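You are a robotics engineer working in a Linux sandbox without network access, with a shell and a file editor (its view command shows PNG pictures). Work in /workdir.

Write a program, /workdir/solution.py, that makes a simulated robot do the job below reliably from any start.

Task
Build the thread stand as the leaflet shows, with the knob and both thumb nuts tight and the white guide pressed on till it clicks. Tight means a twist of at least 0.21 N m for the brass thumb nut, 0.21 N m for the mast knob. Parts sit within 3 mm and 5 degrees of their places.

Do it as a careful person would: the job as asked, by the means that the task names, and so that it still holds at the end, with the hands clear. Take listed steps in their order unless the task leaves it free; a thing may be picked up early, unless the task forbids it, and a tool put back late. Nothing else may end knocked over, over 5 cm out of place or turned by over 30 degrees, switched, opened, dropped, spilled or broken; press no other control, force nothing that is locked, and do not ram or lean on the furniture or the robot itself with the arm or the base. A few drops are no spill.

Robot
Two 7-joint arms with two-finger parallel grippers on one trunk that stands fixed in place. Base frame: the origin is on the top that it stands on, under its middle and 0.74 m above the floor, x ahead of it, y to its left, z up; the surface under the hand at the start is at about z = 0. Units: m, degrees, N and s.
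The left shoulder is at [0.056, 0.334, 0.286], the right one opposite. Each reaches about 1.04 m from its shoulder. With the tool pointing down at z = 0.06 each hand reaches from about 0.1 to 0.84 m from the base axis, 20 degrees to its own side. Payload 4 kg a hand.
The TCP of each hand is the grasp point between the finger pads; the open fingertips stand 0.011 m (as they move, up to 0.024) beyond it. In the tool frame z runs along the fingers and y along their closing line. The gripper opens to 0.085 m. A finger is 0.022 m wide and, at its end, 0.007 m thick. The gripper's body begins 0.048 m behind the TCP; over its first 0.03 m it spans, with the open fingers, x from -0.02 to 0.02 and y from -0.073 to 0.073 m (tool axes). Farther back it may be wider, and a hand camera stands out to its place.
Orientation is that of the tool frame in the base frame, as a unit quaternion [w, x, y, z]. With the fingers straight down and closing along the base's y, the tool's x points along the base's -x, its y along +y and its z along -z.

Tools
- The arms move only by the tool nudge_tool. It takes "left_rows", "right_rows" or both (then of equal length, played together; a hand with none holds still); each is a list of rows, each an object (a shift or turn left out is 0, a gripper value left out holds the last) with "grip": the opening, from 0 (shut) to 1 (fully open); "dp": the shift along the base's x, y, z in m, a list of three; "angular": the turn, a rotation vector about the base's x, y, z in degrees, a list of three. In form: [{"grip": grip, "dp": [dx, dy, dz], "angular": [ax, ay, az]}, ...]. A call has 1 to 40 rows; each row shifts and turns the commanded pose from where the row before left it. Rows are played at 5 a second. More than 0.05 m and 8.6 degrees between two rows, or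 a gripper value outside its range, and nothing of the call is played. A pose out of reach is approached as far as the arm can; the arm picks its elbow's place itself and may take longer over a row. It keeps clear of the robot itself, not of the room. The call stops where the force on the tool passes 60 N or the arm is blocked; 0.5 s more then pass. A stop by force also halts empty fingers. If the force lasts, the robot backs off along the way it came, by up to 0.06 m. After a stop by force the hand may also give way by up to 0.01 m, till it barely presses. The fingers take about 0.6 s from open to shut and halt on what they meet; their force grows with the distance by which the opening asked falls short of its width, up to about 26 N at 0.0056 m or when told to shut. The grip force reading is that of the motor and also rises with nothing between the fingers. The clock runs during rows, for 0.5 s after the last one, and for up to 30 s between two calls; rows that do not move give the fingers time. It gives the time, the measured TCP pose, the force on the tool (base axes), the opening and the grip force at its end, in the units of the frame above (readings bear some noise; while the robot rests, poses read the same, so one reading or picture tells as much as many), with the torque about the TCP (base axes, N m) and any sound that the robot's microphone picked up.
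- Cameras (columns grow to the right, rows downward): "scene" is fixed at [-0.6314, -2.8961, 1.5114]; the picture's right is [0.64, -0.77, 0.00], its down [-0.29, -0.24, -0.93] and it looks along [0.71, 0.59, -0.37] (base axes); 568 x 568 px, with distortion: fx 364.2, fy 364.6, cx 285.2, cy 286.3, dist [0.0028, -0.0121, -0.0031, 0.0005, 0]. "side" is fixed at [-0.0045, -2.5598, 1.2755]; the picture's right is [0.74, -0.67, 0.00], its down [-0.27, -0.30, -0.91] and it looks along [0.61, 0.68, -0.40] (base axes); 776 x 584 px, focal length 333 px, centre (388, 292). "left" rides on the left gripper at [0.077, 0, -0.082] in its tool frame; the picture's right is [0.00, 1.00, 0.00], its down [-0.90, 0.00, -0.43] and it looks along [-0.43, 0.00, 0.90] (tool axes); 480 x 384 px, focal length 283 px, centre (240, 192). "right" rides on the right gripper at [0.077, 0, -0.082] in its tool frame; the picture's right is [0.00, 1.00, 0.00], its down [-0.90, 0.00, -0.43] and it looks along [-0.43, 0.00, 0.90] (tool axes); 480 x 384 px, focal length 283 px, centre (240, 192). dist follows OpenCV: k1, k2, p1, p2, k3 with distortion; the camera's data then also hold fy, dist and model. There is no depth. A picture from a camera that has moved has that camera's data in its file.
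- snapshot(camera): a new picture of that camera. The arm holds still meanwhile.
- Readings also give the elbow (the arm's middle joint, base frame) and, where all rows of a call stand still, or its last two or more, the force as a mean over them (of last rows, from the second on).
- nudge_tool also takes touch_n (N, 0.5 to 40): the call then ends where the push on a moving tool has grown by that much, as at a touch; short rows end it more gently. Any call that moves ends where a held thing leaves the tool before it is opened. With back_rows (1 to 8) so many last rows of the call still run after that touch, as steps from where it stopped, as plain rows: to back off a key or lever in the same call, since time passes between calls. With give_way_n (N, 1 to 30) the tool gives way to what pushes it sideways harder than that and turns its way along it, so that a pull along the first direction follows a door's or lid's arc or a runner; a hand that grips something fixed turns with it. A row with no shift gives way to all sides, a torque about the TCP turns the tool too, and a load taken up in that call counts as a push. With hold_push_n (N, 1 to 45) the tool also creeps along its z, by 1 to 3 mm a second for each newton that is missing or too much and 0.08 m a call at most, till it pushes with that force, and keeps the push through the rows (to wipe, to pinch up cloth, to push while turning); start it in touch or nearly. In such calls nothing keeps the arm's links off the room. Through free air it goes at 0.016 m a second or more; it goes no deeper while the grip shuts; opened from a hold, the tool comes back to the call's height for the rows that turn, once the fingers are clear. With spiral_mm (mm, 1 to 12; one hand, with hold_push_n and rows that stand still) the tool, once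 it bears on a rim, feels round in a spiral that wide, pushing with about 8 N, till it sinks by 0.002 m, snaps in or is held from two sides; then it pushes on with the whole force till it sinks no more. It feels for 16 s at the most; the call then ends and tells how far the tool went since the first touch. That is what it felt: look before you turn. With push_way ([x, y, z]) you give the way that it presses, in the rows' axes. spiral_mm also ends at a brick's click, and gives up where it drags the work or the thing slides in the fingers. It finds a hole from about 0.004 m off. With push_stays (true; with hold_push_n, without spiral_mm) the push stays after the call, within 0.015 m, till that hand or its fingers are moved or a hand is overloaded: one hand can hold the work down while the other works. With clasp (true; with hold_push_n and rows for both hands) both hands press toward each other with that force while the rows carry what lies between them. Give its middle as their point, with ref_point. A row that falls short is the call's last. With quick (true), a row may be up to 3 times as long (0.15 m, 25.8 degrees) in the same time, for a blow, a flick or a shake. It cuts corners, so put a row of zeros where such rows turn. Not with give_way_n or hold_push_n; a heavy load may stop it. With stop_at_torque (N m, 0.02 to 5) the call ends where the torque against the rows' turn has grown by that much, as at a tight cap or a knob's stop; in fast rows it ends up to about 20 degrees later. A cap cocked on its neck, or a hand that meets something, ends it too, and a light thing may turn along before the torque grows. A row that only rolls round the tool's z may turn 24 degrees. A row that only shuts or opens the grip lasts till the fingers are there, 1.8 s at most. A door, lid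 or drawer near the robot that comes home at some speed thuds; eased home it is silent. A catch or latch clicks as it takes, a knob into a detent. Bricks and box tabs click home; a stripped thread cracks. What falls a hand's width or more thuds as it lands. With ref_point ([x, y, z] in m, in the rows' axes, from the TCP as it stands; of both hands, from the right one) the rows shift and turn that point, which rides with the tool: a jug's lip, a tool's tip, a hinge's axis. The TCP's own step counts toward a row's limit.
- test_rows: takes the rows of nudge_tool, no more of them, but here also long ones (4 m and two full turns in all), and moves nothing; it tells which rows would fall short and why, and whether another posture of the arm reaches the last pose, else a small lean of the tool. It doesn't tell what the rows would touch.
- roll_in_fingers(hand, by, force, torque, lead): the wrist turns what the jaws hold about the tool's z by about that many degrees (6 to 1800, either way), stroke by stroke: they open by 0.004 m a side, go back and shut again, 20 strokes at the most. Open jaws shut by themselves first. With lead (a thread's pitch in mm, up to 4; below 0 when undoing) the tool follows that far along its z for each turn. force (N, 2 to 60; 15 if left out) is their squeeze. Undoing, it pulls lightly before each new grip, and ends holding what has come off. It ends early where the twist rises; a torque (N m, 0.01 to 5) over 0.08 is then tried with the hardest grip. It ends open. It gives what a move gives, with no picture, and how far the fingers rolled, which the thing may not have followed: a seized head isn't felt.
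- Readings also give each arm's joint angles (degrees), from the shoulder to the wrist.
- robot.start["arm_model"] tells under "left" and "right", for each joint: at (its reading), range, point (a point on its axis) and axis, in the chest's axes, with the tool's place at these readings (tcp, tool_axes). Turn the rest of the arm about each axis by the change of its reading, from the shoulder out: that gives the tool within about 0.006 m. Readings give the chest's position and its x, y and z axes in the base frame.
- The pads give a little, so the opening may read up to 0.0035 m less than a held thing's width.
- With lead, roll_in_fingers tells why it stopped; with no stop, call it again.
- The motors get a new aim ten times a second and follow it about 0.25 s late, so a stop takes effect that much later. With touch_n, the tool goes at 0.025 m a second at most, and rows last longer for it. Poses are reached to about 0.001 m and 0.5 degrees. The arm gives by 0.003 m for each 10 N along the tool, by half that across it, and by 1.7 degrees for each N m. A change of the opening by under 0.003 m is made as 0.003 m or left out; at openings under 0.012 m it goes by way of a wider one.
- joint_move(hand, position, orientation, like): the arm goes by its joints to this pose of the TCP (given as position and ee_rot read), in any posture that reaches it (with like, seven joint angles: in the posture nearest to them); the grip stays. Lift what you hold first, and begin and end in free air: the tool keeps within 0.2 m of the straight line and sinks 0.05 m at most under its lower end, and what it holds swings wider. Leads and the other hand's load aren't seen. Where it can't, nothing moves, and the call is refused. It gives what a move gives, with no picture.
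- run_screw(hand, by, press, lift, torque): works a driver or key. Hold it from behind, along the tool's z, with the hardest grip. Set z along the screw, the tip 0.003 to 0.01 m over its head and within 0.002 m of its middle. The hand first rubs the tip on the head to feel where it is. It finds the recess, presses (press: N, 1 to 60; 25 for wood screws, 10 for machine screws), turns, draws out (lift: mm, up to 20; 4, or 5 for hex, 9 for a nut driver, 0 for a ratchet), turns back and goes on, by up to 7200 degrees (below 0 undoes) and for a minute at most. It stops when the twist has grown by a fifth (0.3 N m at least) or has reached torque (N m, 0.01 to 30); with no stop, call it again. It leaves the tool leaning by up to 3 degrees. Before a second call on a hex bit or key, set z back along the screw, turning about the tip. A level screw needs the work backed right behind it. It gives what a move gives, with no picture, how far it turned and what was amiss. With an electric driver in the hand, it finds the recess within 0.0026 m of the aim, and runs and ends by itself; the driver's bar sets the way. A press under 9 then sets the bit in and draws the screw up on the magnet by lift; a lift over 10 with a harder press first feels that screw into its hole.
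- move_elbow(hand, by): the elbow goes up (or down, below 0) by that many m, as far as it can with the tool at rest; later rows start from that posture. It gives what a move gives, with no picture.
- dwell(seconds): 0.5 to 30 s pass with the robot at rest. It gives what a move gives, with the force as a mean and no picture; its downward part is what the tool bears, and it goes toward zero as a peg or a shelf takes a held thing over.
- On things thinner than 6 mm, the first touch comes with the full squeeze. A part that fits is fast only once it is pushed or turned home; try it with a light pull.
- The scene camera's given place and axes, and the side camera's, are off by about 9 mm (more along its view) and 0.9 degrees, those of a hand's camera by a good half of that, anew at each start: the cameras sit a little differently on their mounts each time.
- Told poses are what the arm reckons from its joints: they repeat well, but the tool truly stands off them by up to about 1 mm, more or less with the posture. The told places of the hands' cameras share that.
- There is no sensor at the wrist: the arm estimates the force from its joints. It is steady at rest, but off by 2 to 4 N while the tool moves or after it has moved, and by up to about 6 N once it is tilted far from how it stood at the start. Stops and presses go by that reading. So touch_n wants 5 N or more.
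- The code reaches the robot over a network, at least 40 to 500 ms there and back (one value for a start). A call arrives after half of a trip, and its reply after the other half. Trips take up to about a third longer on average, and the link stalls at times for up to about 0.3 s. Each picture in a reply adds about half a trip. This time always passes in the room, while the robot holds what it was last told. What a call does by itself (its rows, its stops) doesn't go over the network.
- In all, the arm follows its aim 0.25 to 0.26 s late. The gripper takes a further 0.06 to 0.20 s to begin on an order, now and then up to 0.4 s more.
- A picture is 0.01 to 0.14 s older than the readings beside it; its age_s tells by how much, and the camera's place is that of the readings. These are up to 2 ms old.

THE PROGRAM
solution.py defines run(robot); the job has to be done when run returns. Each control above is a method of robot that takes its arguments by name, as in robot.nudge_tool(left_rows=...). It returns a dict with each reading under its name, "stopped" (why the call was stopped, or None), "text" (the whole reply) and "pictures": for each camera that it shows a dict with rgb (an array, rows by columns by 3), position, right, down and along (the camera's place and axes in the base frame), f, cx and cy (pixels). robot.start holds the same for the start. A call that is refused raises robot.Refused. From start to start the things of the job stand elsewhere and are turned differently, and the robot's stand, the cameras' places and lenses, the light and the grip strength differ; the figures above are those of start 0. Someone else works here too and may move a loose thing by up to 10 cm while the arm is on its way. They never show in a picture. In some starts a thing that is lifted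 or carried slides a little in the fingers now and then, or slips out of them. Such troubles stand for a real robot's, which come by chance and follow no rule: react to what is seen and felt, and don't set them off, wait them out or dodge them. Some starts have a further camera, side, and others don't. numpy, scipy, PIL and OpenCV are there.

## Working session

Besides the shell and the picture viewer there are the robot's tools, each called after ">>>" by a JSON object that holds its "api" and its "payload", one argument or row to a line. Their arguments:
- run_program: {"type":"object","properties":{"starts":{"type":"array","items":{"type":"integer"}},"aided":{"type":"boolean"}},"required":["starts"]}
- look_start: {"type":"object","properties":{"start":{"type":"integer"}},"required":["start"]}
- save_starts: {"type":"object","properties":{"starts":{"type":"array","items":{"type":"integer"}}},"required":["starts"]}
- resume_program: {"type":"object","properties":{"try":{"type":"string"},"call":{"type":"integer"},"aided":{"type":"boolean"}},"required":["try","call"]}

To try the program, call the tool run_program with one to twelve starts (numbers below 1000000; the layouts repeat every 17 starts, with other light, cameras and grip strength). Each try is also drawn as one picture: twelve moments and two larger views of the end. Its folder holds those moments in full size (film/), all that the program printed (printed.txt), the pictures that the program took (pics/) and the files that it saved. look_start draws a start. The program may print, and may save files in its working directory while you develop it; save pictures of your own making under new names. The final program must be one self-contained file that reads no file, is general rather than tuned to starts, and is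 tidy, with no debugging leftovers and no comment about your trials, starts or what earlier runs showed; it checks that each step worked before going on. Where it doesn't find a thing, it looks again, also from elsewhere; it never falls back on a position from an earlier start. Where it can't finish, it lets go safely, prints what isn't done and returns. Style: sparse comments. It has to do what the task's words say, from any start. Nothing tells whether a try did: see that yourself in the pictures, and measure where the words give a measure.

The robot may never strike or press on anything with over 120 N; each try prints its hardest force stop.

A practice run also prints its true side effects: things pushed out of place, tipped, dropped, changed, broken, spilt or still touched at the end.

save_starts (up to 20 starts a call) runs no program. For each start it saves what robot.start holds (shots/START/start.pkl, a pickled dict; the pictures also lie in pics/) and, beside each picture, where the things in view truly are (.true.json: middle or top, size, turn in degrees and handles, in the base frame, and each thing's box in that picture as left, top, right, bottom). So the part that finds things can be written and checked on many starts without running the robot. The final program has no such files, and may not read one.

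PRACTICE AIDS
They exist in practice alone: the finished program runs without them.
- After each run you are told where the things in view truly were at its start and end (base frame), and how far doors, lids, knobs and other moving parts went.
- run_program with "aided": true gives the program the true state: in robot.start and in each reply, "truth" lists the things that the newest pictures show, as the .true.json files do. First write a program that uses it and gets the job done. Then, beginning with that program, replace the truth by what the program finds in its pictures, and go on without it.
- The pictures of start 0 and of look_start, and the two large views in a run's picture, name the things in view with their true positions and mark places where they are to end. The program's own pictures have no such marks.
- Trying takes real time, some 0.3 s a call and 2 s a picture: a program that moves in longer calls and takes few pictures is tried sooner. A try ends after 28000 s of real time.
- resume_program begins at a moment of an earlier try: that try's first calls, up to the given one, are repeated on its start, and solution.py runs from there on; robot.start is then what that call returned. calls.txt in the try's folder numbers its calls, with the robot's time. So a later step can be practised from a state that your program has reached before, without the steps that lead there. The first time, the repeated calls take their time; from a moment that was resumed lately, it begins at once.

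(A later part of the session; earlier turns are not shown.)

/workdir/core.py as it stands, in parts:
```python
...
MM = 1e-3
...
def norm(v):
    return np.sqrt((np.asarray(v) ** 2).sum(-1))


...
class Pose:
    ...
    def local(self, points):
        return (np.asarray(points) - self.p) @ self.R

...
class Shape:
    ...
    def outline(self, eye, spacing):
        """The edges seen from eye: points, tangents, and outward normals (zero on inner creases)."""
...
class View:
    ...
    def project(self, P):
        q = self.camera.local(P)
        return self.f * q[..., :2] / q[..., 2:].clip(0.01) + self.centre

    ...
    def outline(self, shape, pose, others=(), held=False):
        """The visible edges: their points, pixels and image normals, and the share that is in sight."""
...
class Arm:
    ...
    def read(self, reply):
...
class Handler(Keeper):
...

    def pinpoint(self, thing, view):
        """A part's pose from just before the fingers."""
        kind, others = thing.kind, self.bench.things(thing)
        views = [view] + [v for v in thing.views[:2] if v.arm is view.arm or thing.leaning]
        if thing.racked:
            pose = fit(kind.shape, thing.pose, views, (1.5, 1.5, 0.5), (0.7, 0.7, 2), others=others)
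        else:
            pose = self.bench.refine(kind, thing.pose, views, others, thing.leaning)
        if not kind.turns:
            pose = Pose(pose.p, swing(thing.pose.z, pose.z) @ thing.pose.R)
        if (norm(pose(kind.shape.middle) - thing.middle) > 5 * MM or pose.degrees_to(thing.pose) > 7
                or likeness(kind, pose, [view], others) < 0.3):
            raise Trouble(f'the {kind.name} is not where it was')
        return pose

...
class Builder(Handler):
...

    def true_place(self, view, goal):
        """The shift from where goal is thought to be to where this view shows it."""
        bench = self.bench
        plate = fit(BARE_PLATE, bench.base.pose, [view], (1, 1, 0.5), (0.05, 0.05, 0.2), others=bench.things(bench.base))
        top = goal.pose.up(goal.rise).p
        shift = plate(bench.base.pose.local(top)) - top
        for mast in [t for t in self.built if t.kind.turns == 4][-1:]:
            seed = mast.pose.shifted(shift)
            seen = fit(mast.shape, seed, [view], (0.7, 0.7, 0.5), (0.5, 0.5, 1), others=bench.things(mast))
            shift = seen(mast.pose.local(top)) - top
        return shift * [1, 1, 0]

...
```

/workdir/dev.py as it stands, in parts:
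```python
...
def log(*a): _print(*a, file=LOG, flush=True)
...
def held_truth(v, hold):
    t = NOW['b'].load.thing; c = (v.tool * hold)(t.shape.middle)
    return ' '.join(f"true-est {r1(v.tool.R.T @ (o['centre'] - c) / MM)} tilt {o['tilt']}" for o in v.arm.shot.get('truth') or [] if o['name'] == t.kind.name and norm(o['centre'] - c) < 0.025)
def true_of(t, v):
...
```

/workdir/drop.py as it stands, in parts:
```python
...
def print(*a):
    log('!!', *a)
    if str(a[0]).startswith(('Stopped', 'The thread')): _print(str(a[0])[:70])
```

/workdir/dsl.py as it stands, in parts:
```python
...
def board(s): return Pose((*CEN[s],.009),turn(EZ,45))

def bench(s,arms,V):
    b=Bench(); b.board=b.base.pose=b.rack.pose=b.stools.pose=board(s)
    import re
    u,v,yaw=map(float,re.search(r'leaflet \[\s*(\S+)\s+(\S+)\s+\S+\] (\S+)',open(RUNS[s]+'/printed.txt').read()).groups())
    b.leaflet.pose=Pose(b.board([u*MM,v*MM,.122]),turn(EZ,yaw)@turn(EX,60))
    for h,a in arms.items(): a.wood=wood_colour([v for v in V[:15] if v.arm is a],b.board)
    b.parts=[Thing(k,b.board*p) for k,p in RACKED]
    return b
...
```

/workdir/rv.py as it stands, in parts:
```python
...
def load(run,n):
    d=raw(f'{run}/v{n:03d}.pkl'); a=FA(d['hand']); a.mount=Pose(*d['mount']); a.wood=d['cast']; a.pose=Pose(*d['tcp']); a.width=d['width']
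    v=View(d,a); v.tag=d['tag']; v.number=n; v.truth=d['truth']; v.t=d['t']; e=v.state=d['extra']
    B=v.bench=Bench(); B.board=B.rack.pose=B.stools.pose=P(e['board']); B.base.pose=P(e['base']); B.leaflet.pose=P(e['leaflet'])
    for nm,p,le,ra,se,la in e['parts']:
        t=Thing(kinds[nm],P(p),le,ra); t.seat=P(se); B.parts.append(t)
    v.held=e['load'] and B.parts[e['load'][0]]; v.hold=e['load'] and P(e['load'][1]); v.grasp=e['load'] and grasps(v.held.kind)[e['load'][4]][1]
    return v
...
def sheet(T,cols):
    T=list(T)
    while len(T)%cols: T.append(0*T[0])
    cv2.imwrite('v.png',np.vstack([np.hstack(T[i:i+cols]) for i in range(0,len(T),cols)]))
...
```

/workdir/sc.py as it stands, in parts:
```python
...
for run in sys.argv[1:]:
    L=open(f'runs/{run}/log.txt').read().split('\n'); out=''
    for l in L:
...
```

>>> {"api": "run_program", "payload": {
  "starts": [17,20,21,23,24,25,26,27,28,29,30,33],
  "aided": true
}}

```text
start 17: the program ran to its end; ended at 819 s after 356 calls; force stops 0; side effects: none; picture: runs/020_start17/film.png
truly, at the start (base frame, m): cone holder middle [0.194, -0.181, 0.027], turned -156.0 degrees; cork pad middle [0.433, -0.107, 0.014], turned 45.0 degrees; tension disc middle [0.422, -0.005, 0.021], turned 45.0 degrees; tension disc middle [0.378, -0.049, 0.021], turned 45.0 degrees; purple yarn cone middle [0.228, -0.095, 0.065], turned -38.0 degrees; tension spring middle [0.337, -0.09, 0.028], turned 45.0 degrees; cork pad middle [0.809, 0.401, 0.013], turned 61.0 degrees; tension disc middle [0.641, 0.214, 0.021], turned 45.0 degrees; cone holder middle [0.725, 0.427, 0.036], turned -26.0 degrees; tension disc middle [0.685, 0.258, 0.021], turned 45.0 degrees; tension spring middle [0.726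, 0.299, 0.028], turned 45.0 degrees; green mast middle [0.343, -0.194, 0.075], turned 45.0 degrees; orange yarn cone middle [0.706, 0.033, 0.056], turned -78.0 degrees; silver mast middle [0.831, 0.293, 0.079], turned 45.0 degrees; guide arm middle [0.595, 0.041, 0.022], turned 45.0 degrees; china guide middle [0.358, 0.01, 0.018], turned 122.0 degrees
truly, at the end (base frame, m): cone holder middle [0.194, -0.181, 0.027], turned -156.0 degrees; cork pad middle [0.433, -0.107, 0.014], turned 45.0 degrees; tension disc middle [0.5, 0.044, 0.035], turned 50.0 degrees; tension disc middle [0.499, 0.044, 0.04], turned 64.0 degrees; purple yarn cone middle [0.228, -0.095, 0.065], turned -38.0 degrees; tension disc middle [0.592, 0.137, 0.035], turned 23.0 degrees; cone holder middle [0.726, 0.427, 0.036], turned -26.0 degrees; tension disc middle [0.592, 0.137, 0.04], turned 46.0 degrees; green mast middle [0.343, -0.194, 0.075], turned 45.0 degrees; orange yarn cone middle [0.706, 0.033, 0.056], turned -78.0 degrees; silver mast middle [0.831, 0.293, 0.079], turned 45.0 degrees; guide arm middle [0.595, 0.041, 0.022], turned 45.0 degrees; china guide middle [0.546, 0.091, 0.045], turned 177.0 degrees; mast knob middle [0.586, 0.304, 0.021], turned -117.0 degrees; brass thumb nut middle [0.324, -0.137, 0.016], turned -147.0 degrees; brass thumb nut middle [0.825, 0.18, 0.007], turned 22.0 degrees
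truly, parts that move: brown carton back bottom flap turns from 90 (shut) to 0 (open) degrees: 0 at the start, 0 to 0 on the way, 0 at the end; brown carton left bottom flap turns from 90 (shut) to 0 (open) degrees: 0 at the start, 0 to 0 on the way, 0 at the end
Stopped: the tension spring could not be fitted. Not done:

start 20: the program ran to its end; ended at 957 s after 465 calls; force stops 0; side effects: none; picture: runs/020_start20/film.png
truly, at the start (base frame, m): cone holder middle [0.131, -0.158, 0.027], turned -18.0 degrees; cork pad middle [0.426, -0.179, 0.014], turned -89.0 degrees; tension disc middle [0.387, -0.04, 0.021], turned 45.0 degrees; tension disc middle [0.343, -0.084, 0.021], turned 45.0 degrees; purple yarn cone middle [0.25, -0.005, 0.065], turned 73.0 degrees; cork pad middle [0.709, 0.168, 0.014], turned 45.0 degrees; tension disc middle [0.606, 0.179, 0.021], turned 45.0 degrees; cone holder middle [0.706, 0.381, 0.036], turned -84.0 degrees; tension disc middle [0.65, 0.223, 0.021], turned 45.0 degrees; tension spring middle [0.691, 0.264, 0.028], turned 45.0 degrees; green mast middle [0.308, -0.23, 0.075], turned 45.0 degrees; orange yarn cone middle [0.845, 0.152, 0.056], turned -70.0 degrees; silver mast middle [0.795, 0.258, 0.079], turned 45.0 degrees; guide arm middle [0.56, 0.006, 0.022], turned 45.0 degrees; china guide middle [0.496, -0.076, 0.018], turned -64.0 degrees; mast knob middle [0.677, 0.047, 0.012], turned 66.0 degrees
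truly, at the end (base frame, m): cone holder middle [0.131, -0.158, 0.027], turned -18.0 degrees; cork pad middle [0.426, -0.179, 0.014], turned -89.0 degrees; tension disc middle [0.466, 0.009, 0.035], turned 54.0 degrees; tension disc middle [0.466, 0.008, 0.04], turned 65.0 degrees; purple yarn cone middle [0.249, -0.005, 0.065], turned 73.0 degrees; tension spring middle [0.413, -0.014, 0.015], turned -48.0 degrees; cork pad middle [0.708, 0.168, 0.014], turned 45.0 degrees; tension disc middle [0.561, 0.1, 0.035], turned 53.0 degrees; cone holder middle [0.706, 0.381, 0.036], turned -84.0 degrees; tension disc middle [0.562, 0.099, 0.04], turned 29.0 degrees; tension spring middle [0.562, 0.099, 0.051], turned 46.0 degrees; green mast middle [0.307, -0.23, 0.075], turned 45.0 degrees; orange yarn cone middle [0.845, 0.152, 0.056], turned -70.0 degrees; silver mast middle [0.795, 0.258, 0.079], turned 45.0 degrees; guide arm middle [0.56, 0.006, 0.022], turned 45.0 degrees; china guide middle [0.513, 0.054, 0.045], turned 129.0 degrees
truly, parts that move: brown carton left bottom flap turns from 90 (shut) to 0 (open) degrees: 0 at the start, 0 to 0 on the way, 0 at the end; brown carton back bottom flap turns from 90 (shut) to 0 (open) degrees: 0 at the start, 0 to 0 on the way, 0 at the end
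Stopped: the brass thumb nut could not be fitted. Not done:

start 21: the program ran to its end; ended at 1500 s after 587 calls; force stops 0; side effects: none; picture: runs/020_start21/film.png
truly, at the start (base frame, m): cone holder middle [0.197, -0.153, 0.031], turned 167.0 degrees; cork pad middle [0.101, -0.125, 0.005], turned -68.0 degrees; purple yarn cone middle [0.228, -0.046, 0.065], turned -148.0 degrees; cork pad middle [0.65, 0.028, 0.005], turned 10.0 degrees; tension disc middle [0.606, 0.25, 0.021], turned 45.0 degrees; cone holder middle [0.628, 0.454, 0.036], turned 80.0 degrees; tension disc middle [0.65, 0.293, 0.021], turned 45.0 degrees; tension spring middle [0.691, 0.334, 0.028], turned 45.0 degrees; green mast middle [0.308, -0.159, 0.075], turned 45.0 degrees; orange yarn cone middle [0.759, 0.441, 0.065], turned 101.0 degrees; silver mast middle [0.795, 0.329, 0.079], turned 45.0 degrees; guide arm middle [0.56, 0.076, 0.022], turned 45.0 degrees; mast knob middle [0.529, 0.328, 0.021], turned -140.0 degrees; thread stand leaflet middle [0.29, 0.327, 0.133], turned 47.0 degrees
truly, at the end (base frame, m): cone holder middle [0.405, 0.139, 0.06], turned -143.0 degrees; cork pad middle [0.498, 0.232, 0.028], turned -75.0 degrees; tension disc middle [0.465, 0.08, 0.035], turned 44.0 degrees; tension disc middle [0.464, 0.079, 0.04], turned 63.0 degrees; purple yarn cone middle [0.406, 0.139, 0.089], turned -108.0 degrees; cork pad middle [0.405, 0.139, 0.028], turned 65.0 degrees; cone holder middle [0.498, 0.232, 0.06], turned 52.0 degrees; tension disc middle [0.557, 0.173, 0.04], turned 23.0 degrees; green mast middle [0.451, 0.185, 0.092], turned 135.0 degrees; orange yarn cone middle [0.497, 0.233, 0.089], turned 51.0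 degrees; silver mast middle [0.451, 0.185, 0.206], turned 46.0 degrees; guide arm middle [0.451, 0.185, 0.262], turned 45.0 degrees; china guide middle [0.511, 0.126, 0.045], turned -33.0 degrees; mast knob middle [0.451, 0.185, 0.279], turned 111.0 degrees; brass thumb nut middle [0.464, 0.079, 0.067], turned -159.0 degrees; brass thumb nut middle [0.558, 0.173, 0.067], turned 29.0 degrees
truly, parts that move: brown carton left bottom flap turns from 90 (shut) to 0 (open) degrees: 0 at the start, 0 to 0 on the way, 0 at the end; brown carton back bottom flap turns from 90 (shut) to 0 (open) degrees: 0 at the start, 0 to 0 on the way, 0 at the end
The thread stand is built.

start 23: the program ran to its end; ended at 1591 s after 674 calls; force stops 0; side effects: stand nut0 was dropped, not set down; stand cone1 was dropped, not set down; stand arm was dropped, not set down; stand lower was dropped, not set down; picture: runs/020_start23/film.png
truly, at the start (base frame, m): cone holder middle [0.158, -0.186, 0.031], turned 143.0 degrees; cork pad middle [0.395, -0.175, 0.014], turned -167.0 degrees; tension disc middle [0.387, -0.04, 0.021], turned 45.0 degrees; tension disc middle [0.343, -0.084, 0.021], turned 45.0 degrees; purple yarn cone middle [0.215, -0.049, 0.065], turned 113.0 degrees; cork pad middle [0.702, 0.008, 0.005], turned -82.0 degrees; tension disc middle [0.606, 0.179, 0.021], turned 45.0 degrees; cone holder middle [0.877, 0.241, 0.031], turned 169.0 degrees; tension disc middle [0.65, 0.223, 0.021], turned 45.0 degrees; tension spring middle [0.691, 0.264, 0.028], turned 45.0 degrees; green mast middle [0.308, -0.23, 0.075], turned 45.0 degrees; orange yarn cone middle [0.626, 0.369, 0.065], turned -174.0 degrees; silver mast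 middle [0.795, 0.258, 0.079], turned 45.0 degrees; guide arm middle [0.56, 0.006, 0.022], turned 45.0 degrees; china guide middle [0.463, -0.111, 0.018], turned -177.0 degrees; mast knob middle [0.555, 0.244, 0.021], turned 45.0 degrees
truly, at the end (base frame, m): cone holder middle [0.405, 0.068, 0.06], turned -121.0 degrees; cork pad middle [0.405, 0.068, 0.028], turned -129.0 degrees; tension disc middle [0.463, 0.009, 0.035], turned 54.0 degrees; tension disc middle [0.463, 0.008, 0.04], turned -136.0 degrees; purple yarn cone middle [0.405, 0.068, 0.089], turned 83.0 degrees; tension spring middle [0.498, -0.02, 0.015], turned -168.0 degrees; cork pad middle [0.498, 0.161, 0.028], turned -85.0 degrees; tension disc middle [0.557, 0.102, 0.035], turned 47.0 degrees; cone holder middle [0.498, 0.161, 0.06], turned -149.0 degrees; tension disc middle [0.557, 0.102, 0.04], turned 26.0 degrees; green mast middle [0.451, 0.114, 0.092], turned 134.0 degrees; orange yarn cone middle [0.499, 0.16, 0.089], turned -106.0 degrees; silver mast middle [0.451, 0.114, 0.206], turned 45.0 degrees; guide arm middle [0.451, 0.114, 0.262], turned 44.0 degrees; china guide middle [0.51, 0.055, 0.045], turned 154.0 degrees; mast knob middle [0.451, 0.114, 0.279], turned -164.0 degrees
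The thread stand is built.

start 24: the program ran to its end; ended at 1644 s after 644 calls; force stops 0; side effects: none; picture: runs/020_start24/film.png
truly, at the start (base frame, m): cork pad middle [0.352, -0.147, 0.014], turned -85.0 degrees; purple yarn cone middle [0.154, -0.189, 0.061], turned -55.0 degrees; cork pad middle [0.742, 0.131, 0.005], turned -102.0 degrees; tension disc middle [0.571, 0.214, 0.021], turned 45.0 degrees; cone holder middle [0.768, 0.405, 0.027], turned -62.0 degrees; tension disc middle [0.614, 0.258, 0.021], turned 45.0 degrees; tension spring middle [0.655, 0.299, 0.028], turned 45.0 degrees; green mast middle [0.272, -0.194, 0.075], turned 45.0 degrees; orange yarn cone middle [0.641, 0.508, 0.061], turned -83.0 degrees; silver mast middle [0.76, 0.293, 0.079], turned 45.0 degrees; guide arm middle [0.525, 0.041, 0.022], turned 45.0 degrees; mast knob middle [0.52, 0.279, 0.021], turned 45.0 degrees; brass thumb nut middle [0.568, 0.357, 0.016], turned -118.0 degrees; thread stand leaflet middle [0.312, 0.337, 0.133], turned 44.0 degrees
truly, at the end (base frame, m): tension disc middle [0.428, 0.045, 0.04], turned -72.0 degrees; purple yarn cone middle [0.369, 0.104, 0.089], turned 29.0 degrees; green mast middle [0.416, 0.151, 0.092], turned 133.0 degrees; orange yarn cone middle [0.462, 0.198, 0.089], turned -84.0 degrees; mast knob middle [0.416, 0.151, 0.279], turned 123.0 degrees; brass thumb nut middle [0.428, 0.045, 0.067], turned 176.0 degrees; thread stand leaflet middle [0.311, 0.338, 0.133], turned 44.0 degrees
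truly, parts that move: brown carton back bottom flap turns from 90 (shut) to 0 (open) degrees: 0 at the start, 0 to 0 on the way, 0 at the end; brown carton left bottom flap turns from 90 (shut) to 0 (open) degrees: 0 at the start, 0 to 0 on the way, 0 at the end
The thread stand is built.

start 25: the program ran to its end; ended at 3171 s after 1294 calls; force stops 0; side effects: none; picture: runs/020_start25/film.png
truly, at the start (base frame, m): cone holder middle [0.151, -0.118, 0.036], turned 142.0 degrees; cork pad middle [0.404, -0.183, 0.014], turned 111.0 degrees; tension disc middle [0.387, -0.04, 0.021], turned 45.0 degrees; tension disc middle [0.343, -0.084, 0.021], turned 45.0 degrees; purple yarn cone middle [0.129, -0.209, 0.056], turned -39.0 degrees; tension spring middle [0.302, -0.125, 0.028], turned 45.0 degrees; cork pad middle [0.599, 0.282, 0.014], turned 42.0 degrees; tension disc middle [0.606, 0.179, 0.021], turned 45.0 degrees; cone holder middle [0.564, 0.376, 0.032], turned -60.0 degrees; tension disc middle [0.65, 0.223, 0.021], turned 45.0 degrees; tension spring middle [0.691, 0.264, 0.028], turned 45.0 degrees; green mast middle [0.308, -0.23, 0.075], turned 45.0 degrees; orange yarn cone middle [0.634, 0.455, 0.061], turned -70.0 degrees; silver mast middle [0.795, 0.258, 0.079], turned 45.0 degrees; guide arm middle [0.56, 0.006, 0.022], turned 45.0 degrees; china guide middle [0.458, -0.074, 0.018], turned 171.0 degrees
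truly, at the end (base frame, m): cone holder middle [0.405, 0.068, 0.06], turned 130.0 degrees; cork pad middle [0.405, 0.069, 0.028], turned 158.0 degrees; tension disc middle [0.464, 0.009, 0.035], turned 36.0 degrees; tension disc middle [0.464, 0.009, 0.04], turned 64.0 degrees; purple yarn cone middle [0.405, 0.068, 0.089], turned -7.0 degrees; cork pad middle [0.499, 0.162, 0.028], turned 48.0 degrees; tension disc middle [0.557, 0.102, 0.035], turned 15.0 degrees; cone holder middle [0.498, 0.162, 0.06], turned -116.0 degrees; tension disc middle [0.558, 0.102, 0.04], turned 27.0 degrees; green mast middle [0.451, 0.114, 0.092], turned 135.0 degrees; orange yarn cone middle [0.498, 0.162, 0.089], turned -93.0 degrees; silver mast middle [0.451, 0.114, 0.206], turned 46.0 degrees; guide arm middle [0.452, 0.114, 0.262], turned 45.0 degrees; china guide middle [0.511, 0.055, 0.045], turned -84.0 degrees; mast knob middle [0.451, 0.114, 0.279], turned -145.0 degrees; brass thumb nut middle [0.558, 0.102, 0.067], turned 140.0 degrees
The thread stand is built.

start 26: the program ran to its end; ended at 1756 s after 639 calls; force stops 0; side effects: none; picture: runs/020_start26/film.png
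truly, at the start (base frame, m): cone holder middle [0.392, -0.081, 0.036], turned -164.0 degrees; cork pad middle [0.201, -0.189, 0.005], turned -159.0 degrees; purple yarn cone middle [0.15, -0.034, 0.065], turned -133.0 degrees; cork pad middle [0.745, 0.146, 0.005], turned -13.0 degrees; tension disc middle [0.606, 0.25, 0.021], turned 45.0 degrees; cone holder middle [0.691, 0.257, 0.036], turned 129.0 degrees; tension disc middle [0.65, 0.293, 0.021], turned 45.0 degrees; tension spring middle [0.691, 0.334, 0.028], turned 45.0 degrees; green mast middle [0.308, -0.159, 0.075], turned 45.0 degrees; orange yarn cone middle [0.504, 0.506, 0.056], turned 52.0 degrees; silver mast middle [0.795, 0.329, 0.079], turned 45.0 degrees; guide arm middle [0.56, 0.076, 0.022], turned 45.0 degrees; mast knob middle [0.547, 0.337, 0.021], turned -75.0 degrees; brass thumb nut middle [0.872, 0.354, 0.007], turned 103.0 degrees; thread stand leaflet middle [0.306, 0.333, 0.133], turned 44.0 degrees
truly, at the end (base frame, m): cone holder middle [0.405, 0.139, 0.06], turned -166.0 degrees; cork pad middle [0.498, 0.232, 0.028], turned -131.0 degrees; tension disc middle [0.463, 0.079, 0.04], turned 63.0 degrees; purple yarn cone middle [0.405, 0.139, 0.089], turned -102.0 degrees; cone holder middle [0.497, 0.231, 0.06], turned 150.0 degrees; tension disc middle [0.556, 0.172, 0.04], turned 13.0 degrees; green mast middle [0.45, 0.185, 0.092], turned 44.0 degrees; orange yarn cone middle [0.496, 0.23, 0.089], turned 43.0 degrees; silver mast middle [0.45, 0.185, 0.206], turned -135.0 degrees; guide arm middle [0.45, 0.185, 0.262], turned 45.0 degrees; china guide middle [0.51, 0.126, 0.045], turned 98.0 degrees; mast knob middle [0.45, 0.185, 0.279], turned -58.0 degrees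; brass thumb nut middle [0.463, 0.079, 0.067], turned 156.0 degrees; brass thumb nut middle [0.557, 0.172, 0.067], turned 124.0 degrees; thread stand leaflet middle [0.306, 0.333, 0.133], turned 44.0 degrees
truly, parts that move: brown carton back bottom flap turns from 90 (shut) to 0 (open) degrees: 0 at the start, 0 to 0 on the way, 0 at the end; brown carton left bottom flap turns from 90 (shut) to 0 (open) degrees: 0 at the start, 0 to 0 on the way, 0 at the end
The thread stand is built.

start 27: the program ran to its end; ended at 2339 s after 929 calls; force stops 0; side effects: stand nut0 on the floor; picture: runs/020_start27/film.png
truly, at the start (base frame, m): cone holder middle [0.272, -0.067, 0.036], turned -135.0 degrees; cork pad middle [0.39, -0.182, 0.014], turned 18.0 degrees; tension disc middle [0.387, -0.04, 0.021], turned 45.0 degrees; tension disc middle [0.343, -0.084, 0.021], turned 45.0 degrees; purple yarn cone middle [0.172, -0.084, 0.065], turned -97.0 degrees; cork pad middle [0.742, 0.064, 0.005], turned 66.0 degrees; tension disc middle [0.606, 0.179, 0.021], turned 45.0 degrees; cone holder middle [0.679, -0.017, 0.027], turned 79.0 degrees; tension disc middle [0.65, 0.223, 0.021], turned 45.0 degrees; tension spring middle [0.691, 0.264, 0.028], turned 45.0 degrees; green mast middle [0.308, -0.23, 0.075], turned 45.0 degrees; orange yarn cone middle [0.588, 0.367, 0.065], turned 27.0 degrees; silver mast middle [0.795, 0.258, 0.079], turned 45.0 degrees; guide arm middle [0.56, 0.006, 0.022], turned 45.0 degrees; china guide middle [0.32, 0.044, 0.018], turned 150.0 degrees; mast knob middle [0.653, 0.093, 0.021], turned 94.0 degrees
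truly, at the end (base frame, m): cone holder middle [0.272, -0.067, 0.036], turned -135.0 degrees; cork pad middle [0.39, -0.182, 0.014], turned 18.0 degrees; purple yarn cone middle [0.172, -0.084, 0.065], turned -97.0 degrees; cork pad middle [0.742, 0.064, 0.005], turned 66.0 degrees; tension disc middle [0.557, 0.102, 0.035], turned 45.0 degrees; cone holder middle [0.679, -0.017, 0.027], turned 79.0 degrees; green mast middle [0.308, -0.23, 0.075], turned 45.0 degrees; orange yarn cone middle [0.588, 0.367, 0.065], turned 27.0 degrees; silver mast middle [0.796, 0.258, 0.079], turned 45.0 degrees; guide arm middle [0.56, 0.006, 0.022], turned 45.0 degrees; mast knob middle [0.653, 0.093, 0.021], turned 94.0 degrees; brass thumb nut middle [0.847, 0.184, 0.007], turned 80.0 degrees
truly, parts that move: brown carton back bottom flap turns from 90 (shut) to 0 (open) degrees: 0 at the start, 0 to 0 on the way, 0 at the end; brown carton left bottom flap turns from 90 (shut) to 0 (open) degrees: 0 at the start, 0 to 0 on the way, 0 at the end
Stopped: the brass thumb nut could not be fitted. Not done:

start 28: the program ran to its end; ended at 3704 s after 1670 calls; force stops 0; side effects: none; picture: runs/020_start28/film.png
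truly, at the start (base frame, m): cone holder middle [0.363, -0.215, 0.036], turned 122.0 degrees; cork pad middle [0.282, -0.296, 0.012], turned -137.0 degrees; tension disc middle [0.387, -0.04, 0.021], turned 45.0 degrees; tension disc middle [0.343, -0.084, 0.021], turned 45.0 degrees; purple yarn cone middle [0.154, -0.2, 0.06], turned 56.0 degrees; tension spring middle [0.302, -0.125, 0.028], turned 45.0 degrees; cork pad middle [0.63, -0.049, 0.005], turned 58.0 degrees; tension disc middle [0.606, 0.179, 0.021], turned 45.0 degrees; cone holder middle [0.672, 0.483, 0.027], turned 68.0 degrees; tension disc middle [0.65, 0.223, 0.021], turned 45.0 degrees; tension spring middle [0.691, 0.264, 0.028], turned 45.0 degrees; green mast middle [0.308, -0.23, 0.075], turned 45.0 degrees; orange yarn cone middle [0.766, 0.325, 0.065], turned -76.0 degrees; silver mast middle [0.795, 0.258, 0.079], turned 45.0 degrees; guide arm middle [0.56, 0.006, 0.022], turned 45.0 degrees; china guide middle [0.314, 0.064, 0.018], turned -93.0 degrees
truly, at the end (base frame, m): purple yarn cone middle [0.404, 0.068, 0.089], turned 142.0 degrees; green mast middle [0.363, 0.135, 0.018], turned 8.0 degrees; orange yarn cone middle [0.498, 0.162, 0.089], turned -126.0 degrees; silver mast middle [0.888, 0.256, 0.015], turned 135.0 degrees; guide arm middle [0.561, 0.006, 0.022], turned 45.0 degrees; mast knob middle [0.676, 0.118, 0.021], turned 20.0 degrees; thread stand leaflet middle [0.316, 0.291, 0.133], turned 49.0 degrees
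truly, parts that move: brown carton back wall turns from 90 (shut) to 0 (open) degrees: 178 at the start, 178 to 178 on the way, 178 at the end; brown carton left bottom flap turns from 90 (shut) to 0 (open) degrees: 0 at the start, 0 to 0 on the way, 0 at the end; brown carton back bottom flap turns from 90 (shut) to 0 (open) degrees: 0 at the start, 0 to 0 on the way, 0 at the end
Stopped: the silver mast could not be fitted. Not done:

start 29: the program ran to its end; ended at 1837 s after 716 calls; force stops 0; side effects: none; picture: runs/020_start29/film.png
truly, at the start (base frame, m): cone holder middle [0.117, -0.178, 0.019], turned -56.0 degrees; purple yarn cone middle [0.246, 0.0, 0.065], turned 1.0 degrees; cork pad middle [0.741, 0.443, 0.005], turned 0.0 degrees; tension disc middle [0.571, 0.214, 0.021], turned 45.0 degrees; tension disc middle [0.614, 0.258, 0.021], turned 45.0 degrees; tension spring middle [0.655, 0.299, 0.028], turned 45.0 degrees; green mast middle [0.272, -0.194, 0.075], turned 45.0 degrees; orange yarn cone middle [0.468, 0.525, 0.056], turned -173.0 degrees; silver mast middle [0.76, 0.293, 0.079], turned 45.0 degrees; guide arm middle [0.525, 0.041, 0.022], turned 45.0 degrees; mast knob middle [0.494, 0.294, 0.021], turned -33.0 degrees; brass thumb nut middle [0.538, -0.054, 0.007], turned 100.0 degrees; thread stand leaflet middle [0.289, 0.307, 0.133], turned 46.0 degrees
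truly, at the end (base frame, m): cone holder middle [0.369, 0.103, 0.06], turned 159.0 degrees; cork pad middle [0.368, 0.104, 0.028], turned -99.0 degrees; tension disc middle [0.428, 0.045, 0.04], turned -91.0 degrees; purple yarn cone middle [0.369, 0.103, 0.089], turned 31.0 degrees; tension disc middle [0.521, 0.138, 0.04], turned 22.0 degrees; green mast middle [0.415, 0.15, 0.092], turned 42.0 degrees; orange yarn cone middle [0.462, 0.196, 0.089], turned 167.0 degrees; silver mast middle [0.415, 0.15, 0.206], turned 135.0 degrees; guide arm middle [0.415, 0.15, 0.262], turned 45.0 degrees; china guide middle [0.475, 0.091, 0.045], turned -17.0 degrees; mast knob middle [0.415, 0.15, 0.279], turned -109.0 degrees; brass thumb nut middle [0.522, 0.138, 0.067], turned 6.0 degrees; brass thumb nut middle [0.428, 0.044, 0.067], turned -144.0 degrees; thread stand leaflet middle [0.289, 0.307, 0.133], turned 46.0 degrees
truly, parts that move: brown carton back bottom flap turns from 90 (shut) to 0 (open) degrees: 0 at the start, 0 to 0 on the way, 0 at the end; brown carton left bottom flap turns from 90 (shut) to 0 (open) degrees: 0 at the start, 0 to 0 on the way, 0 at the end
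The thread stand is built.

start 30: the program ran to its end; ended at 705 s after 313 calls; force stops 0; side effects: none; picture: runs/020_start30/film.png
truly, at the start (base frame, m): cork pad middle [0.358, -0.095, 0.014], turned -167.0 degrees; purple yarn cone middle [0.054, -0.12, 0.023], turned -61.0 degrees; cork pad middle [0.666, 0.529, 0.013], turned 49.0 degrees; tension disc middle [0.606, 0.25, 0.021], turned 45.0 degrees; tension disc middle [0.65, 0.293, 0.021], turned 45.0 degrees; tension spring middle [0.691, 0.334, 0.028], turned 45.0 degrees; green mast middle [0.308, -0.159, 0.075], turned 45.0 degrees; orange yarn cone middle [0.737, 0.443, 0.065], turned -179.0 degrees; silver mast middle [0.795, 0.329, 0.079], turned 45.0 degrees; guide arm middle [0.56, 0.076, 0.022], turned 45.0 degrees; mast knob middle [0.555, 0.315, 0.021], turned 45.0 degrees; brass thumb nut middle [0.781, 0.286, 0.016], turned -111.0 degrees; thread stand leaflet middle [0.267, 0.295, 0.133], turned 44.0 degrees; thread stand base middle [0.474, 0.163, 0.054], turned 45.0 degrees; thread stand board middle [0.488, 0.148, 0.015], turned 45.0 degrees
truly, at the end (base frame, m): cone holder middle [0.173, -0.009, 0.036], turned -155.0 degrees; cork pad middle [0.358, -0.095, 0.014], turned -167.0 degrees; tension disc middle [0.464, 0.079, 0.035], turned 44.0 degrees; tension disc middle [0.464, 0.08, 0.04], turned 64.0 degrees; purple yarn cone middle [0.054, -0.12, 0.023], turned -61.0 degrees; tension disc middle [0.557, 0.172, 0.035], turned 35.0 degrees; cone holder middle [0.73, 0.17, 0.032], turned -120.0 degrees; tension disc middle [0.557, 0.173, 0.04], turned 13.0 degrees; green mast middle [0.308, -0.159, 0.075], turned 45.0 degrees; orange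 yarn cone middle [0.737, 0.443, 0.065], turned -179.0 degrees; guide arm middle [0.56, 0.076, 0.022], turned 45.0 degrees; china guide middle [0.511, 0.126, 0.045], turned -61.0 degrees; brass thumb nut middle [0.226, -0.102, 0.016], turned 107.0 degrees; thread stand leaflet middle [0.267, 0.295, 0.133], turned 44.0 degrees
truly, parts that move: brown carton back bottom flap turns from 90 (shut) to 0 (open) degrees: 0 at the start, 0 to 0 on the way, 0 at the end; brown carton left bottom flap turns from 90 (shut) to 0 (open) degrees: 0 at the start, 0 to 0 on the way, 0 at the end
Stopped: the tension spring could not be fitted. Not done:

start 33: the simulator could not run this start; take another
```

```bash
cd /workdir
cat > dg.py <<'E'
"""dg.py RUN step [maxlines]: digest of a step"""
import sys,re
L=open('runs/'+sys.argv[1].replace('s','_start')+'/log.txt').read().split('\n'); on=False; out=[]; v=''
for l in L:
    if l.startswith('STEP'): on=l.split()[1]==sys.argv[2]
    if not on: continue
    if l.startswith('   view'): v='v'+l.split()[1]; continue
    if l.startswith('   #') or l.startswith((' true_place',' pinpoint')): continue
    l=re.sub(r'\.\d(?=[,\]])','',l); l=re.sub(r' tool \[.*?\] w [\d.]+','',l); l=l.replace(', ',',')
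    for k in('tension ','brass thumb ',' yarn cone','china ','cone ','true-est '): l=l.replace(k,'')
    out.append((v+' ' if l[:6] in(' check',' seek:',' seat_',' fit_h') else '')+l.strip()[:95])
a=int(sys.argv[4]) if len(sys.argv)>4 else 0
print('\n'.join(out[a:a+int((sys.argv+[40])[3])]), f'\n({len(out)} lines)')
E
for s in 17 20 21 23 24 25 26 27 28 29 30; do echo -n "s$s: "; awk '/^STEP/{if(n)printf "%s%s:%d ",n-1,d,$(NF-3)-c; c=$(NF-3); n=$2+1; d=""} /^DROP/{d="D"} /^END/{printf "%s%s:%d\n",n-1,d,$4-c}' runs/020_start$s/log.txt | tr ' ' '\n' | awk -F: '/D/||$2>75' | tr '\n' ' '; echo; done
```

```text
s17: 0D:60 3D:29 5D:189 
s20: 5D:40 7D:56 8D:242 
s21: 0D:47 2D:84 5D:28 6D:28 7D:55 10D:33 17D:26 
s23: 2D:28 5D:74 6D:28 7D:59 9D:29 10D:30 11D:44 13D:26 14D:43 15D:32 17D:26 
s24: 2D:38 6D:28 7D:65 8D:54 10D:27 11D:55 15D:29 18D:148 
s25: 3D:27 6D:76 11D:30 13D:48 16D:739 18D:79 
s26: 0D:67 5D:92 8:90 17D:27 18D:106 
s27: 1D:110 5D:27 7D:681 
s28: 0D:69 15D:62 16D:1253 
s29: 2D:78 5D:62 8D:71 10D:26 12D:34 16D:53 18D:92 
s30: 5D:187 
```

```bash
cd /workdir && python3 dg.py 020s23 5 30; python3 dg.py 020s20 5 22; python3 dg.py 020s17 5 16; python3 dg.py 020s30 6 14
```

```text
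STEP 5 spring after call 126 t256.5 cpu 35
v40 check: True spring [-274,-32,18] t1 s0.00R | [-0,0,0] t0
plan: right cost 36 tilt 0 to [-66,-52,32] (13s)
DROP spring 1 [-272,-33,91]
!! the spring slipped out
v42 seek: spring [-265,-48,5] t90 s0.54
v43 check: False spring [-265,-47,4] t91 s0.52 | [0,-0,1] t90
v44 check: False spring [-265,-47,4] t91 s0.53 | [0,-0,1] t90
plan: right cost 75 tilt 90 to [-133,-126,6] (13s)
v46 fit_held: [-0,0,0] [-0,-0,0] e0.44 [0,-0,-1] tilt 89
lower: left 0.1 of 0,off [0,0]
v47 check: False spring [-139,-118,2] t90 s0.64 | [1,0,3] t90
v48 check: False spring [-139,-118,2] t91 s0.59 | [1,0,3] t90
v49 check: False spring [-138,-118,4] t91 s0.62 | [0,-0,1] t90
plan: right cost 70 tilt 90 to [-133,-126,6] (12s)
v51 fit_held: [-0,0,0] [-0,-1,-0] e0.42 [1,0,-1] tilt 90
lower: left 0.2 of 0,off [-0,-0]
v52 check: False spring [-142,-122,3] t90 s0.64 | [0,0,3] t90
v53 check: False spring [-142,-122,2] t91 s0.62 | [0,0,3] t90
v54 check: False spring [-141,-122,4] t92 s0.61 | [0,-0,1] t90
plan: right cost 126 tilt 60 to [-66,-52,32] (6s)
v56 fit_held: [-6,0,4] [-0,-1,0] e0.75 [4,-0,-6] tilt 2
v57 fit_held: [0,0,1] [-0,-0,0] e0.69 [5,-0,-7] tilt 1
lower: left 17.2 of 25,off [0,-0]
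v58 fit_held: [-0,0,0] [-0,-0,0] e0.70 [6,-0,-8] tilt 0
lower: left 16.5 of 25,off [0,0]
v59 fit_held: [-0,-0,0] [0,-0,0] e0.73 [6,-0,-8] tilt 1
lower: left 15.8 of 25,off [0,0]
v60 seat_in: 0.04 1.4
v61 seat_in: 0.36 1.4 
(30 lines)
STEP 5 spring after call 110 t214.5 cpu 22
v36 check: True spring [-275,-32,18] t0 s0.00R | [-0,0,0] t0
plan: right cost 34 tilt 0 to [-66,-52,32] (11s)
DROP spring 0 [-275,-32,49]
!! the spring slipped out
v42 seek: spring [-274,-33,18] t1 s0.52
v43 check: True spring [-274,-32,18] t2 s0.52R | [0,1,2] t17
plan: right cost 35 tilt 0 to [-66,-52,32] (14s)
v45 fit_held: [-0,0,1] [-0,-2,-0] e0.36 [2,-0,-3] tilt 11
lower: left 22.9 of 25,off [-0,0]
v46 seat_in: 0.05 -0.1
v47 seat_in: 0.25 1.4
v48 seat_in: 0.34 1.5 
(13 lines)
STEP 5 spring after call 167 t364.4 cpu 41
v52 check: True spring [-275,-32,18] t1 s0.00R | [-0,-0,0] t0
plan: right cost 34 tilt 0 to [-66,-52,32] (12s)
DROP spring 3 [-212,-38,136]
!! the spring slipped out
v56 seek: spring [-97,-131,4] t89 s0.57
v57 check: False spring [-97,-131,3] t86 s0.61 | [0,-0,2] t90
v58 check: False spring [-97,-131,3] t93 s0.64 | [0,-0,2] t90
plan: right cost 84 tilt 90 to [-73,-206,-2] (11s)
v60 fit_held: [-3,-0,2] [0,-1,-0] e0.50 [3,-0,-5] tilt 85
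v61 fit_held: [-0,-0,1] [0,-0,-0] e0.49 [4,0,-7] tilt 84
lower: left 0.4 of 0,off [-0,0]
v62 check: False spring [-77,-203,-5] t90 s0.67 | [-0,0,2] t90
v63 check: False spring [-77,-203,-7] t90 s0.62 | [0,0,4] t90
v64 check: False spring [-76,-203,-5] t90 s0.60 | [-0,-0,2] t90
plan: right cost 80 tilt 90 to [-73,-206,-2] (10s) 
(77 lines)
 
(0 lines)
```

```bash
cd /workdir && cat > cz.py <<'E'
"""cz.py cols size RUN:view:kindprefix[:half_mm] ..: crops round the (true or estimated) part, plain and overlaid"""
from rv import *
T=[]; S=int(sys.argv[2])
for a in sys.argv[3:]:
    r,n,k,*h=a.split(':'); v=load('runs/'+r.replace('s','_start'),int(n)); C=[t for t in v.bench.parts if k in t.kind.name and t.pose and not t.seat]
    O=[np.array(o['centre']) for o in v.truth or [] if k in o['name']]
    c=min([t.middle for t in C]+O*(not C or h[1:]==['t']),key=lambda p:norm(v.project(p)-v.centre)); w=v.f*float((h+[25])[0])*MM/norm(c-v.camera.p); p=v.project(c); sc=S/2/w
    im=cv2.warpAffine(np.ascontiguousarray(v.rgb[:,:,::-1]),np.array([[sc,0,S/2-sc*p[0]],[0,sc,S/2-sc*p[1]]]),(S,S),flags=cv2.INTER_CUBIC)
    for t in C:
        for q in (v.outline(t.shape,t.pose,(),t is v.held)[1]-p)*sc+S/2: cv2.circle(im,(int(q[0]),int(q[1])),1,(255,255,0),-1)
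    for o in O: q=(v.project(o)-p)*sc+S/2; cv2.circle(im,(int(q[0]),int(q[1])),3,(0,0,255),-1)
    cv2.putText(im,f'{r[3:]}:{n} {v.tag}',(3,13),0,.45,(0,255,255),1); T.append(im)
sheet(T,int(sys.argv[1]))
E
export OMP_NUM_THREADS=1; python3 cz.py 5 250 020s23:44:spring 020s23:48:spring 020s23:50:spring 020s23:56:spring 020s23:57:spring 020s23:61:spring:30 020s20:44:spring 020s20:45:spring 020s20:48:spring:30 020s21:$(python3 dg.py 020s21 5 | grep seat_in | head -1 | cut -d' ' -f1 | tr -d v):spring:30
for f in runs/018_start*/log.txt runs/020_start*/log.txt; do awk '/^STEP/{k=$4} /seat_in/{print k,$2}' $f; done | sort -k1,1 -k2,2n | awk '{a[$1]=a[$1]" "$2; n[$1]++} END{for(k in a){m=split(a[k],x," "); s=""; for(i=1;i<=9;i++) s=s" "x[i]; print k,m,":",s,"| med",x[int(m/2)]}}'
```

```text
guide 18 :  0.56 0.58 0.61 0.69 0.70 0.83 0.84 0.86 0.87 | med 0.87
pad 26 :  0.73 0.84 0.87 0.87 0.88 0.90 0.90 0.90 0.90 | med 0.91
arm 12 :  0.60 0.61 0.62 0.62 0.62 0.64 0.64 0.65 0.65 | med 0.64
thumb 27 :  0.62 0.77 0.79 0.81 0.82 0.82 0.82 0.84 0.84 | med 0.86
mast 27 :  0.17 0.24 0.36 0.44 0.44 0.48 0.50 0.54 0.54 | med 0.62
knob 12 :  0.81 0.85 0.85 0.86 0.87 0.88 0.88 0.88 0.88 | med 0.88
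holder 26 :  0.59 0.70 0.70 0.71 0.71 0.71 0.72 0.72 0.72 | med 0.74
spring 38 :  0.04 0.05 0.19 0.25 0.27 0.28 0.32 0.32 0.34 | med 0.39
disc 72 :  0.57 0.64 0.68 0.69 0.69 0.69 0.70 0.71 0.73 | med 0.80
yarn 26 :  0.72 0.72 0.72 0.73 0.74 0.75 0.75 0.75 0.76 | med 0.76
```

View /workdir/v.png

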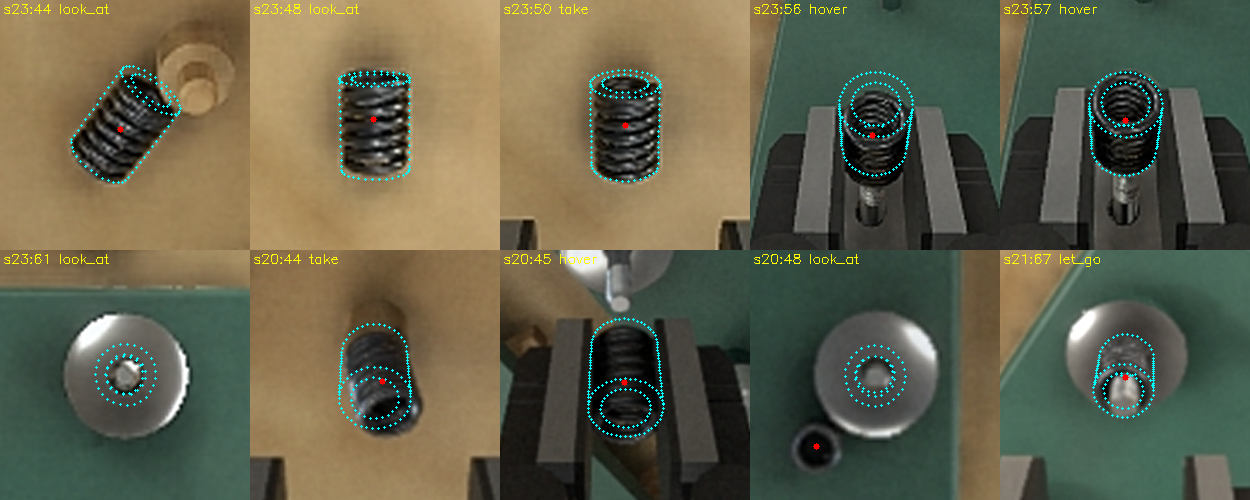

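```bash
cd /workdir && python3 dg.py 020s30 5 9; python3 dg.py 020s27 7 12; python3 dg.py 020s28 16 26;  python3 dg.py 020s25 16 14
```

```text
STEP 5 spring after call 126 t256.3 cpu 27
v41 check: True spring [-275,-31,18] t1 s0.00R | [0,0,0] t0
plan: right cost 35 tilt 0 to [-66,-52,32] (13s)
DROP spring 4 [-175,-37,136]
!! the spring slipped out
v43 seek: spring [-197,-24,5] t89 s0.58
v44 check: False spring [-196,-24,4] t88 s0.60 | [-1,-0,1] t90
v45 check: False spring [-197,-23,4] t90 s0.59 | [-0,-0,1] t90
plan: none (20s) 
(80 lines)
STEP 7 nut after call 248 t541.9 cpu 111
v77 check: True nut [-363,-17,8] t1 s0.88
plan: left cost 27 tilt 0 to [-66,-52,50]
DROP nut 0 [-362,-15,35]
!! the nut slipped out
v79 seek: nut [-363,-16,6] t1 s0.86
v80 check: True nut [-363,-16,4] t2 s0.91 | [-0,-0,2] t0
plan: left cost 36 tilt 0 to [-66,-52,50]
v82 fit_held: [-1,-0,-0] [0,0,-0] e0.75 [2,-0,-2] tilt 3
lower: left 6.3 of 7,off [-0,0]
!! the nut has come off
!! the nut is not to be found 
(24 lines)
STEP 16 silver mast after call 417 t988.2 cpu 87
v112 check: True silver mast [343,-110,69] t1 s0.00R | [0,0,0] t0
plan: left cost 17 tilt 15 to [-0,32,127]
DROP silver mast 2 [333,-96,179]
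!! the silver mast slipped out
!! the silver mast is not to be found
!! the silver mast is not to be found
!! the silver mast is not to be found
!! the silver mast is not to be found
!! the silver mast is not to be found
!! the silver mast is not to be found
!! the silver mast is not to be found
!! the silver mast is not to be found
!! the silver mast is not to be found
!! the silver mast is not to be found
!! the silver mast is not to be found
!! Stopped: the silver mast could not be fitted. Not done: silver mast,guide arm,mast knob
END t3703.8 calls 1670 views 682 cpu 780
 
(19 lines)
STEP 16 silver mast after call 463 t1178.1 cpu 117
v122 check: True silver mast [346,-109,70] t1 s0.00R | [-1,-1,0] t0
plan: left cost 17 tilt 15 to [-0,32,127]
DROP silver mast 5 [230,-107,230]
!! the silver mast slipped out
!! the silver mast is not to be found
!! the silver mast is not to be found
!! the silver mast is not to be found
!! the silver mast is not to be found
!! the silver mast is not to be found
!! the silver mast is not to be found
v453 seek: silver mast [161,-110,9] t90 s0.54 (25s)
v454 check: True silver mast [161,-110,9] t91 s0.51 | [-1,0,-0] t90
plan: left cost 90 tilt 60 to [-0,32,127] 
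(17 lines)
```

```bash
cd /workdir && export OMP_NUM_THREADS=1; awk '/^STEP 7/{f=1} f&&/lower:/{g=1} g{print; n++} n>7{exit}' runs/020_start27/log.txt | sed 's/J3,7.*e0\.[0-9]*//; s/ t[0-9.]* / /' | cut -c1-140; grep -A3 "^STEP 16" runs/020_start28/log.txt | head -0; python3 - <<'E'
from rv import *
for run,a,b in(('020_start28',114,135),('020_start25',124,145)):
    o=[]
    for n in range(a,b):
        v=load('runs/'+run,n)
        for t in v.truth or []:
            if t['name']=='silver mast': o.append((n,round(float(norm(t['centre']-v.camera.p)),2)))
    print(run,o,[ (t['name'],np.round(v.bench.board.local(t['centre'])*1e3),t['tilt']) for t in load('runs/'+run,o[0][0]).truth if 'mast' in t['name']])
E
python3 cz.py 5 250 020s27:81:nut:30:t 020s27:82:nut:30 020s30:45:spring:40 020s28:114:silver:110 020s25:124:silver:110
```

```text
 lower: left 6.3 of 7.7, off [-0.5, 0.6] 
   #276 l4 [-66.3, -51.9, 87.3] F[-0.3, 2.4, 4.8] w27.3  {'hold_push_n': 5} 
   #277 l18 [-65.4, -51.7, 86.9] F[-1.0, 1.2, 3.9] w27.3  {'hold_push_n': 5, 'stop_at_torque': 0.45} 
   #278 l1 [-65.4, -51.6, 86.9] F[-0.5, 1.3, 2.9] w27.3   
   #279 l15 [-66.5, -52.0, 84.5] F[-0.4, 0.2, -0.9] w0.0   {'heard': 'thud, thud, thud'}
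!! the brass thumb nut has come off
   #280 l1 [-66.5, -52.0, 84.4] F[-0.5, 0.2, -0.9] w41.7   
   #281 l3 [-65.9, -52.1, 114.7] F[0.9, 0.5, -3.2] w41.7   
020_start28 [(114, 0.31), (115, 0.28), (116, 0.32), (117, 0.35), (118, 0.31), (119, 0.36), (120, 0.91), (121, 0.87), (122, 0.86), (123, 0.9), (124, 0.78), (125, 0.69), (126, 0.68), (127, 0.66), (128, 0.72), (129, 0.59), (130, 0.48), (131, 0.46), (132, 0.41), (133, 0.38), (134, 0.25)] [('green mast', array([-30.,  30., 101.]), 162), ('silver mast', array([ 408., -177.,    6.]), 96), ('mast knob', array([ 160., -124.,   12.]), 0)]
020_start25 [(124, 0.37), (125, 0.35), (126, 0.33), (127, 0.37), (128, 0.33), (129, 0.68), (130, 0.63), (131, 0.62), (132, 0.69), (133, 0.53), (134, 0.52), (135, 0.47), (136, 0.48), (137, 0.54), (138, 0.38), (139, 0.36), (140, 0.28), (141, 0.36), (142, 0.23), (143, 0.41), (144, 0.3)] [('green mast', array([ 0., 33., 83.]), 0), ('silver mast', array([ 161., -110.,    9.]), 90)]
```

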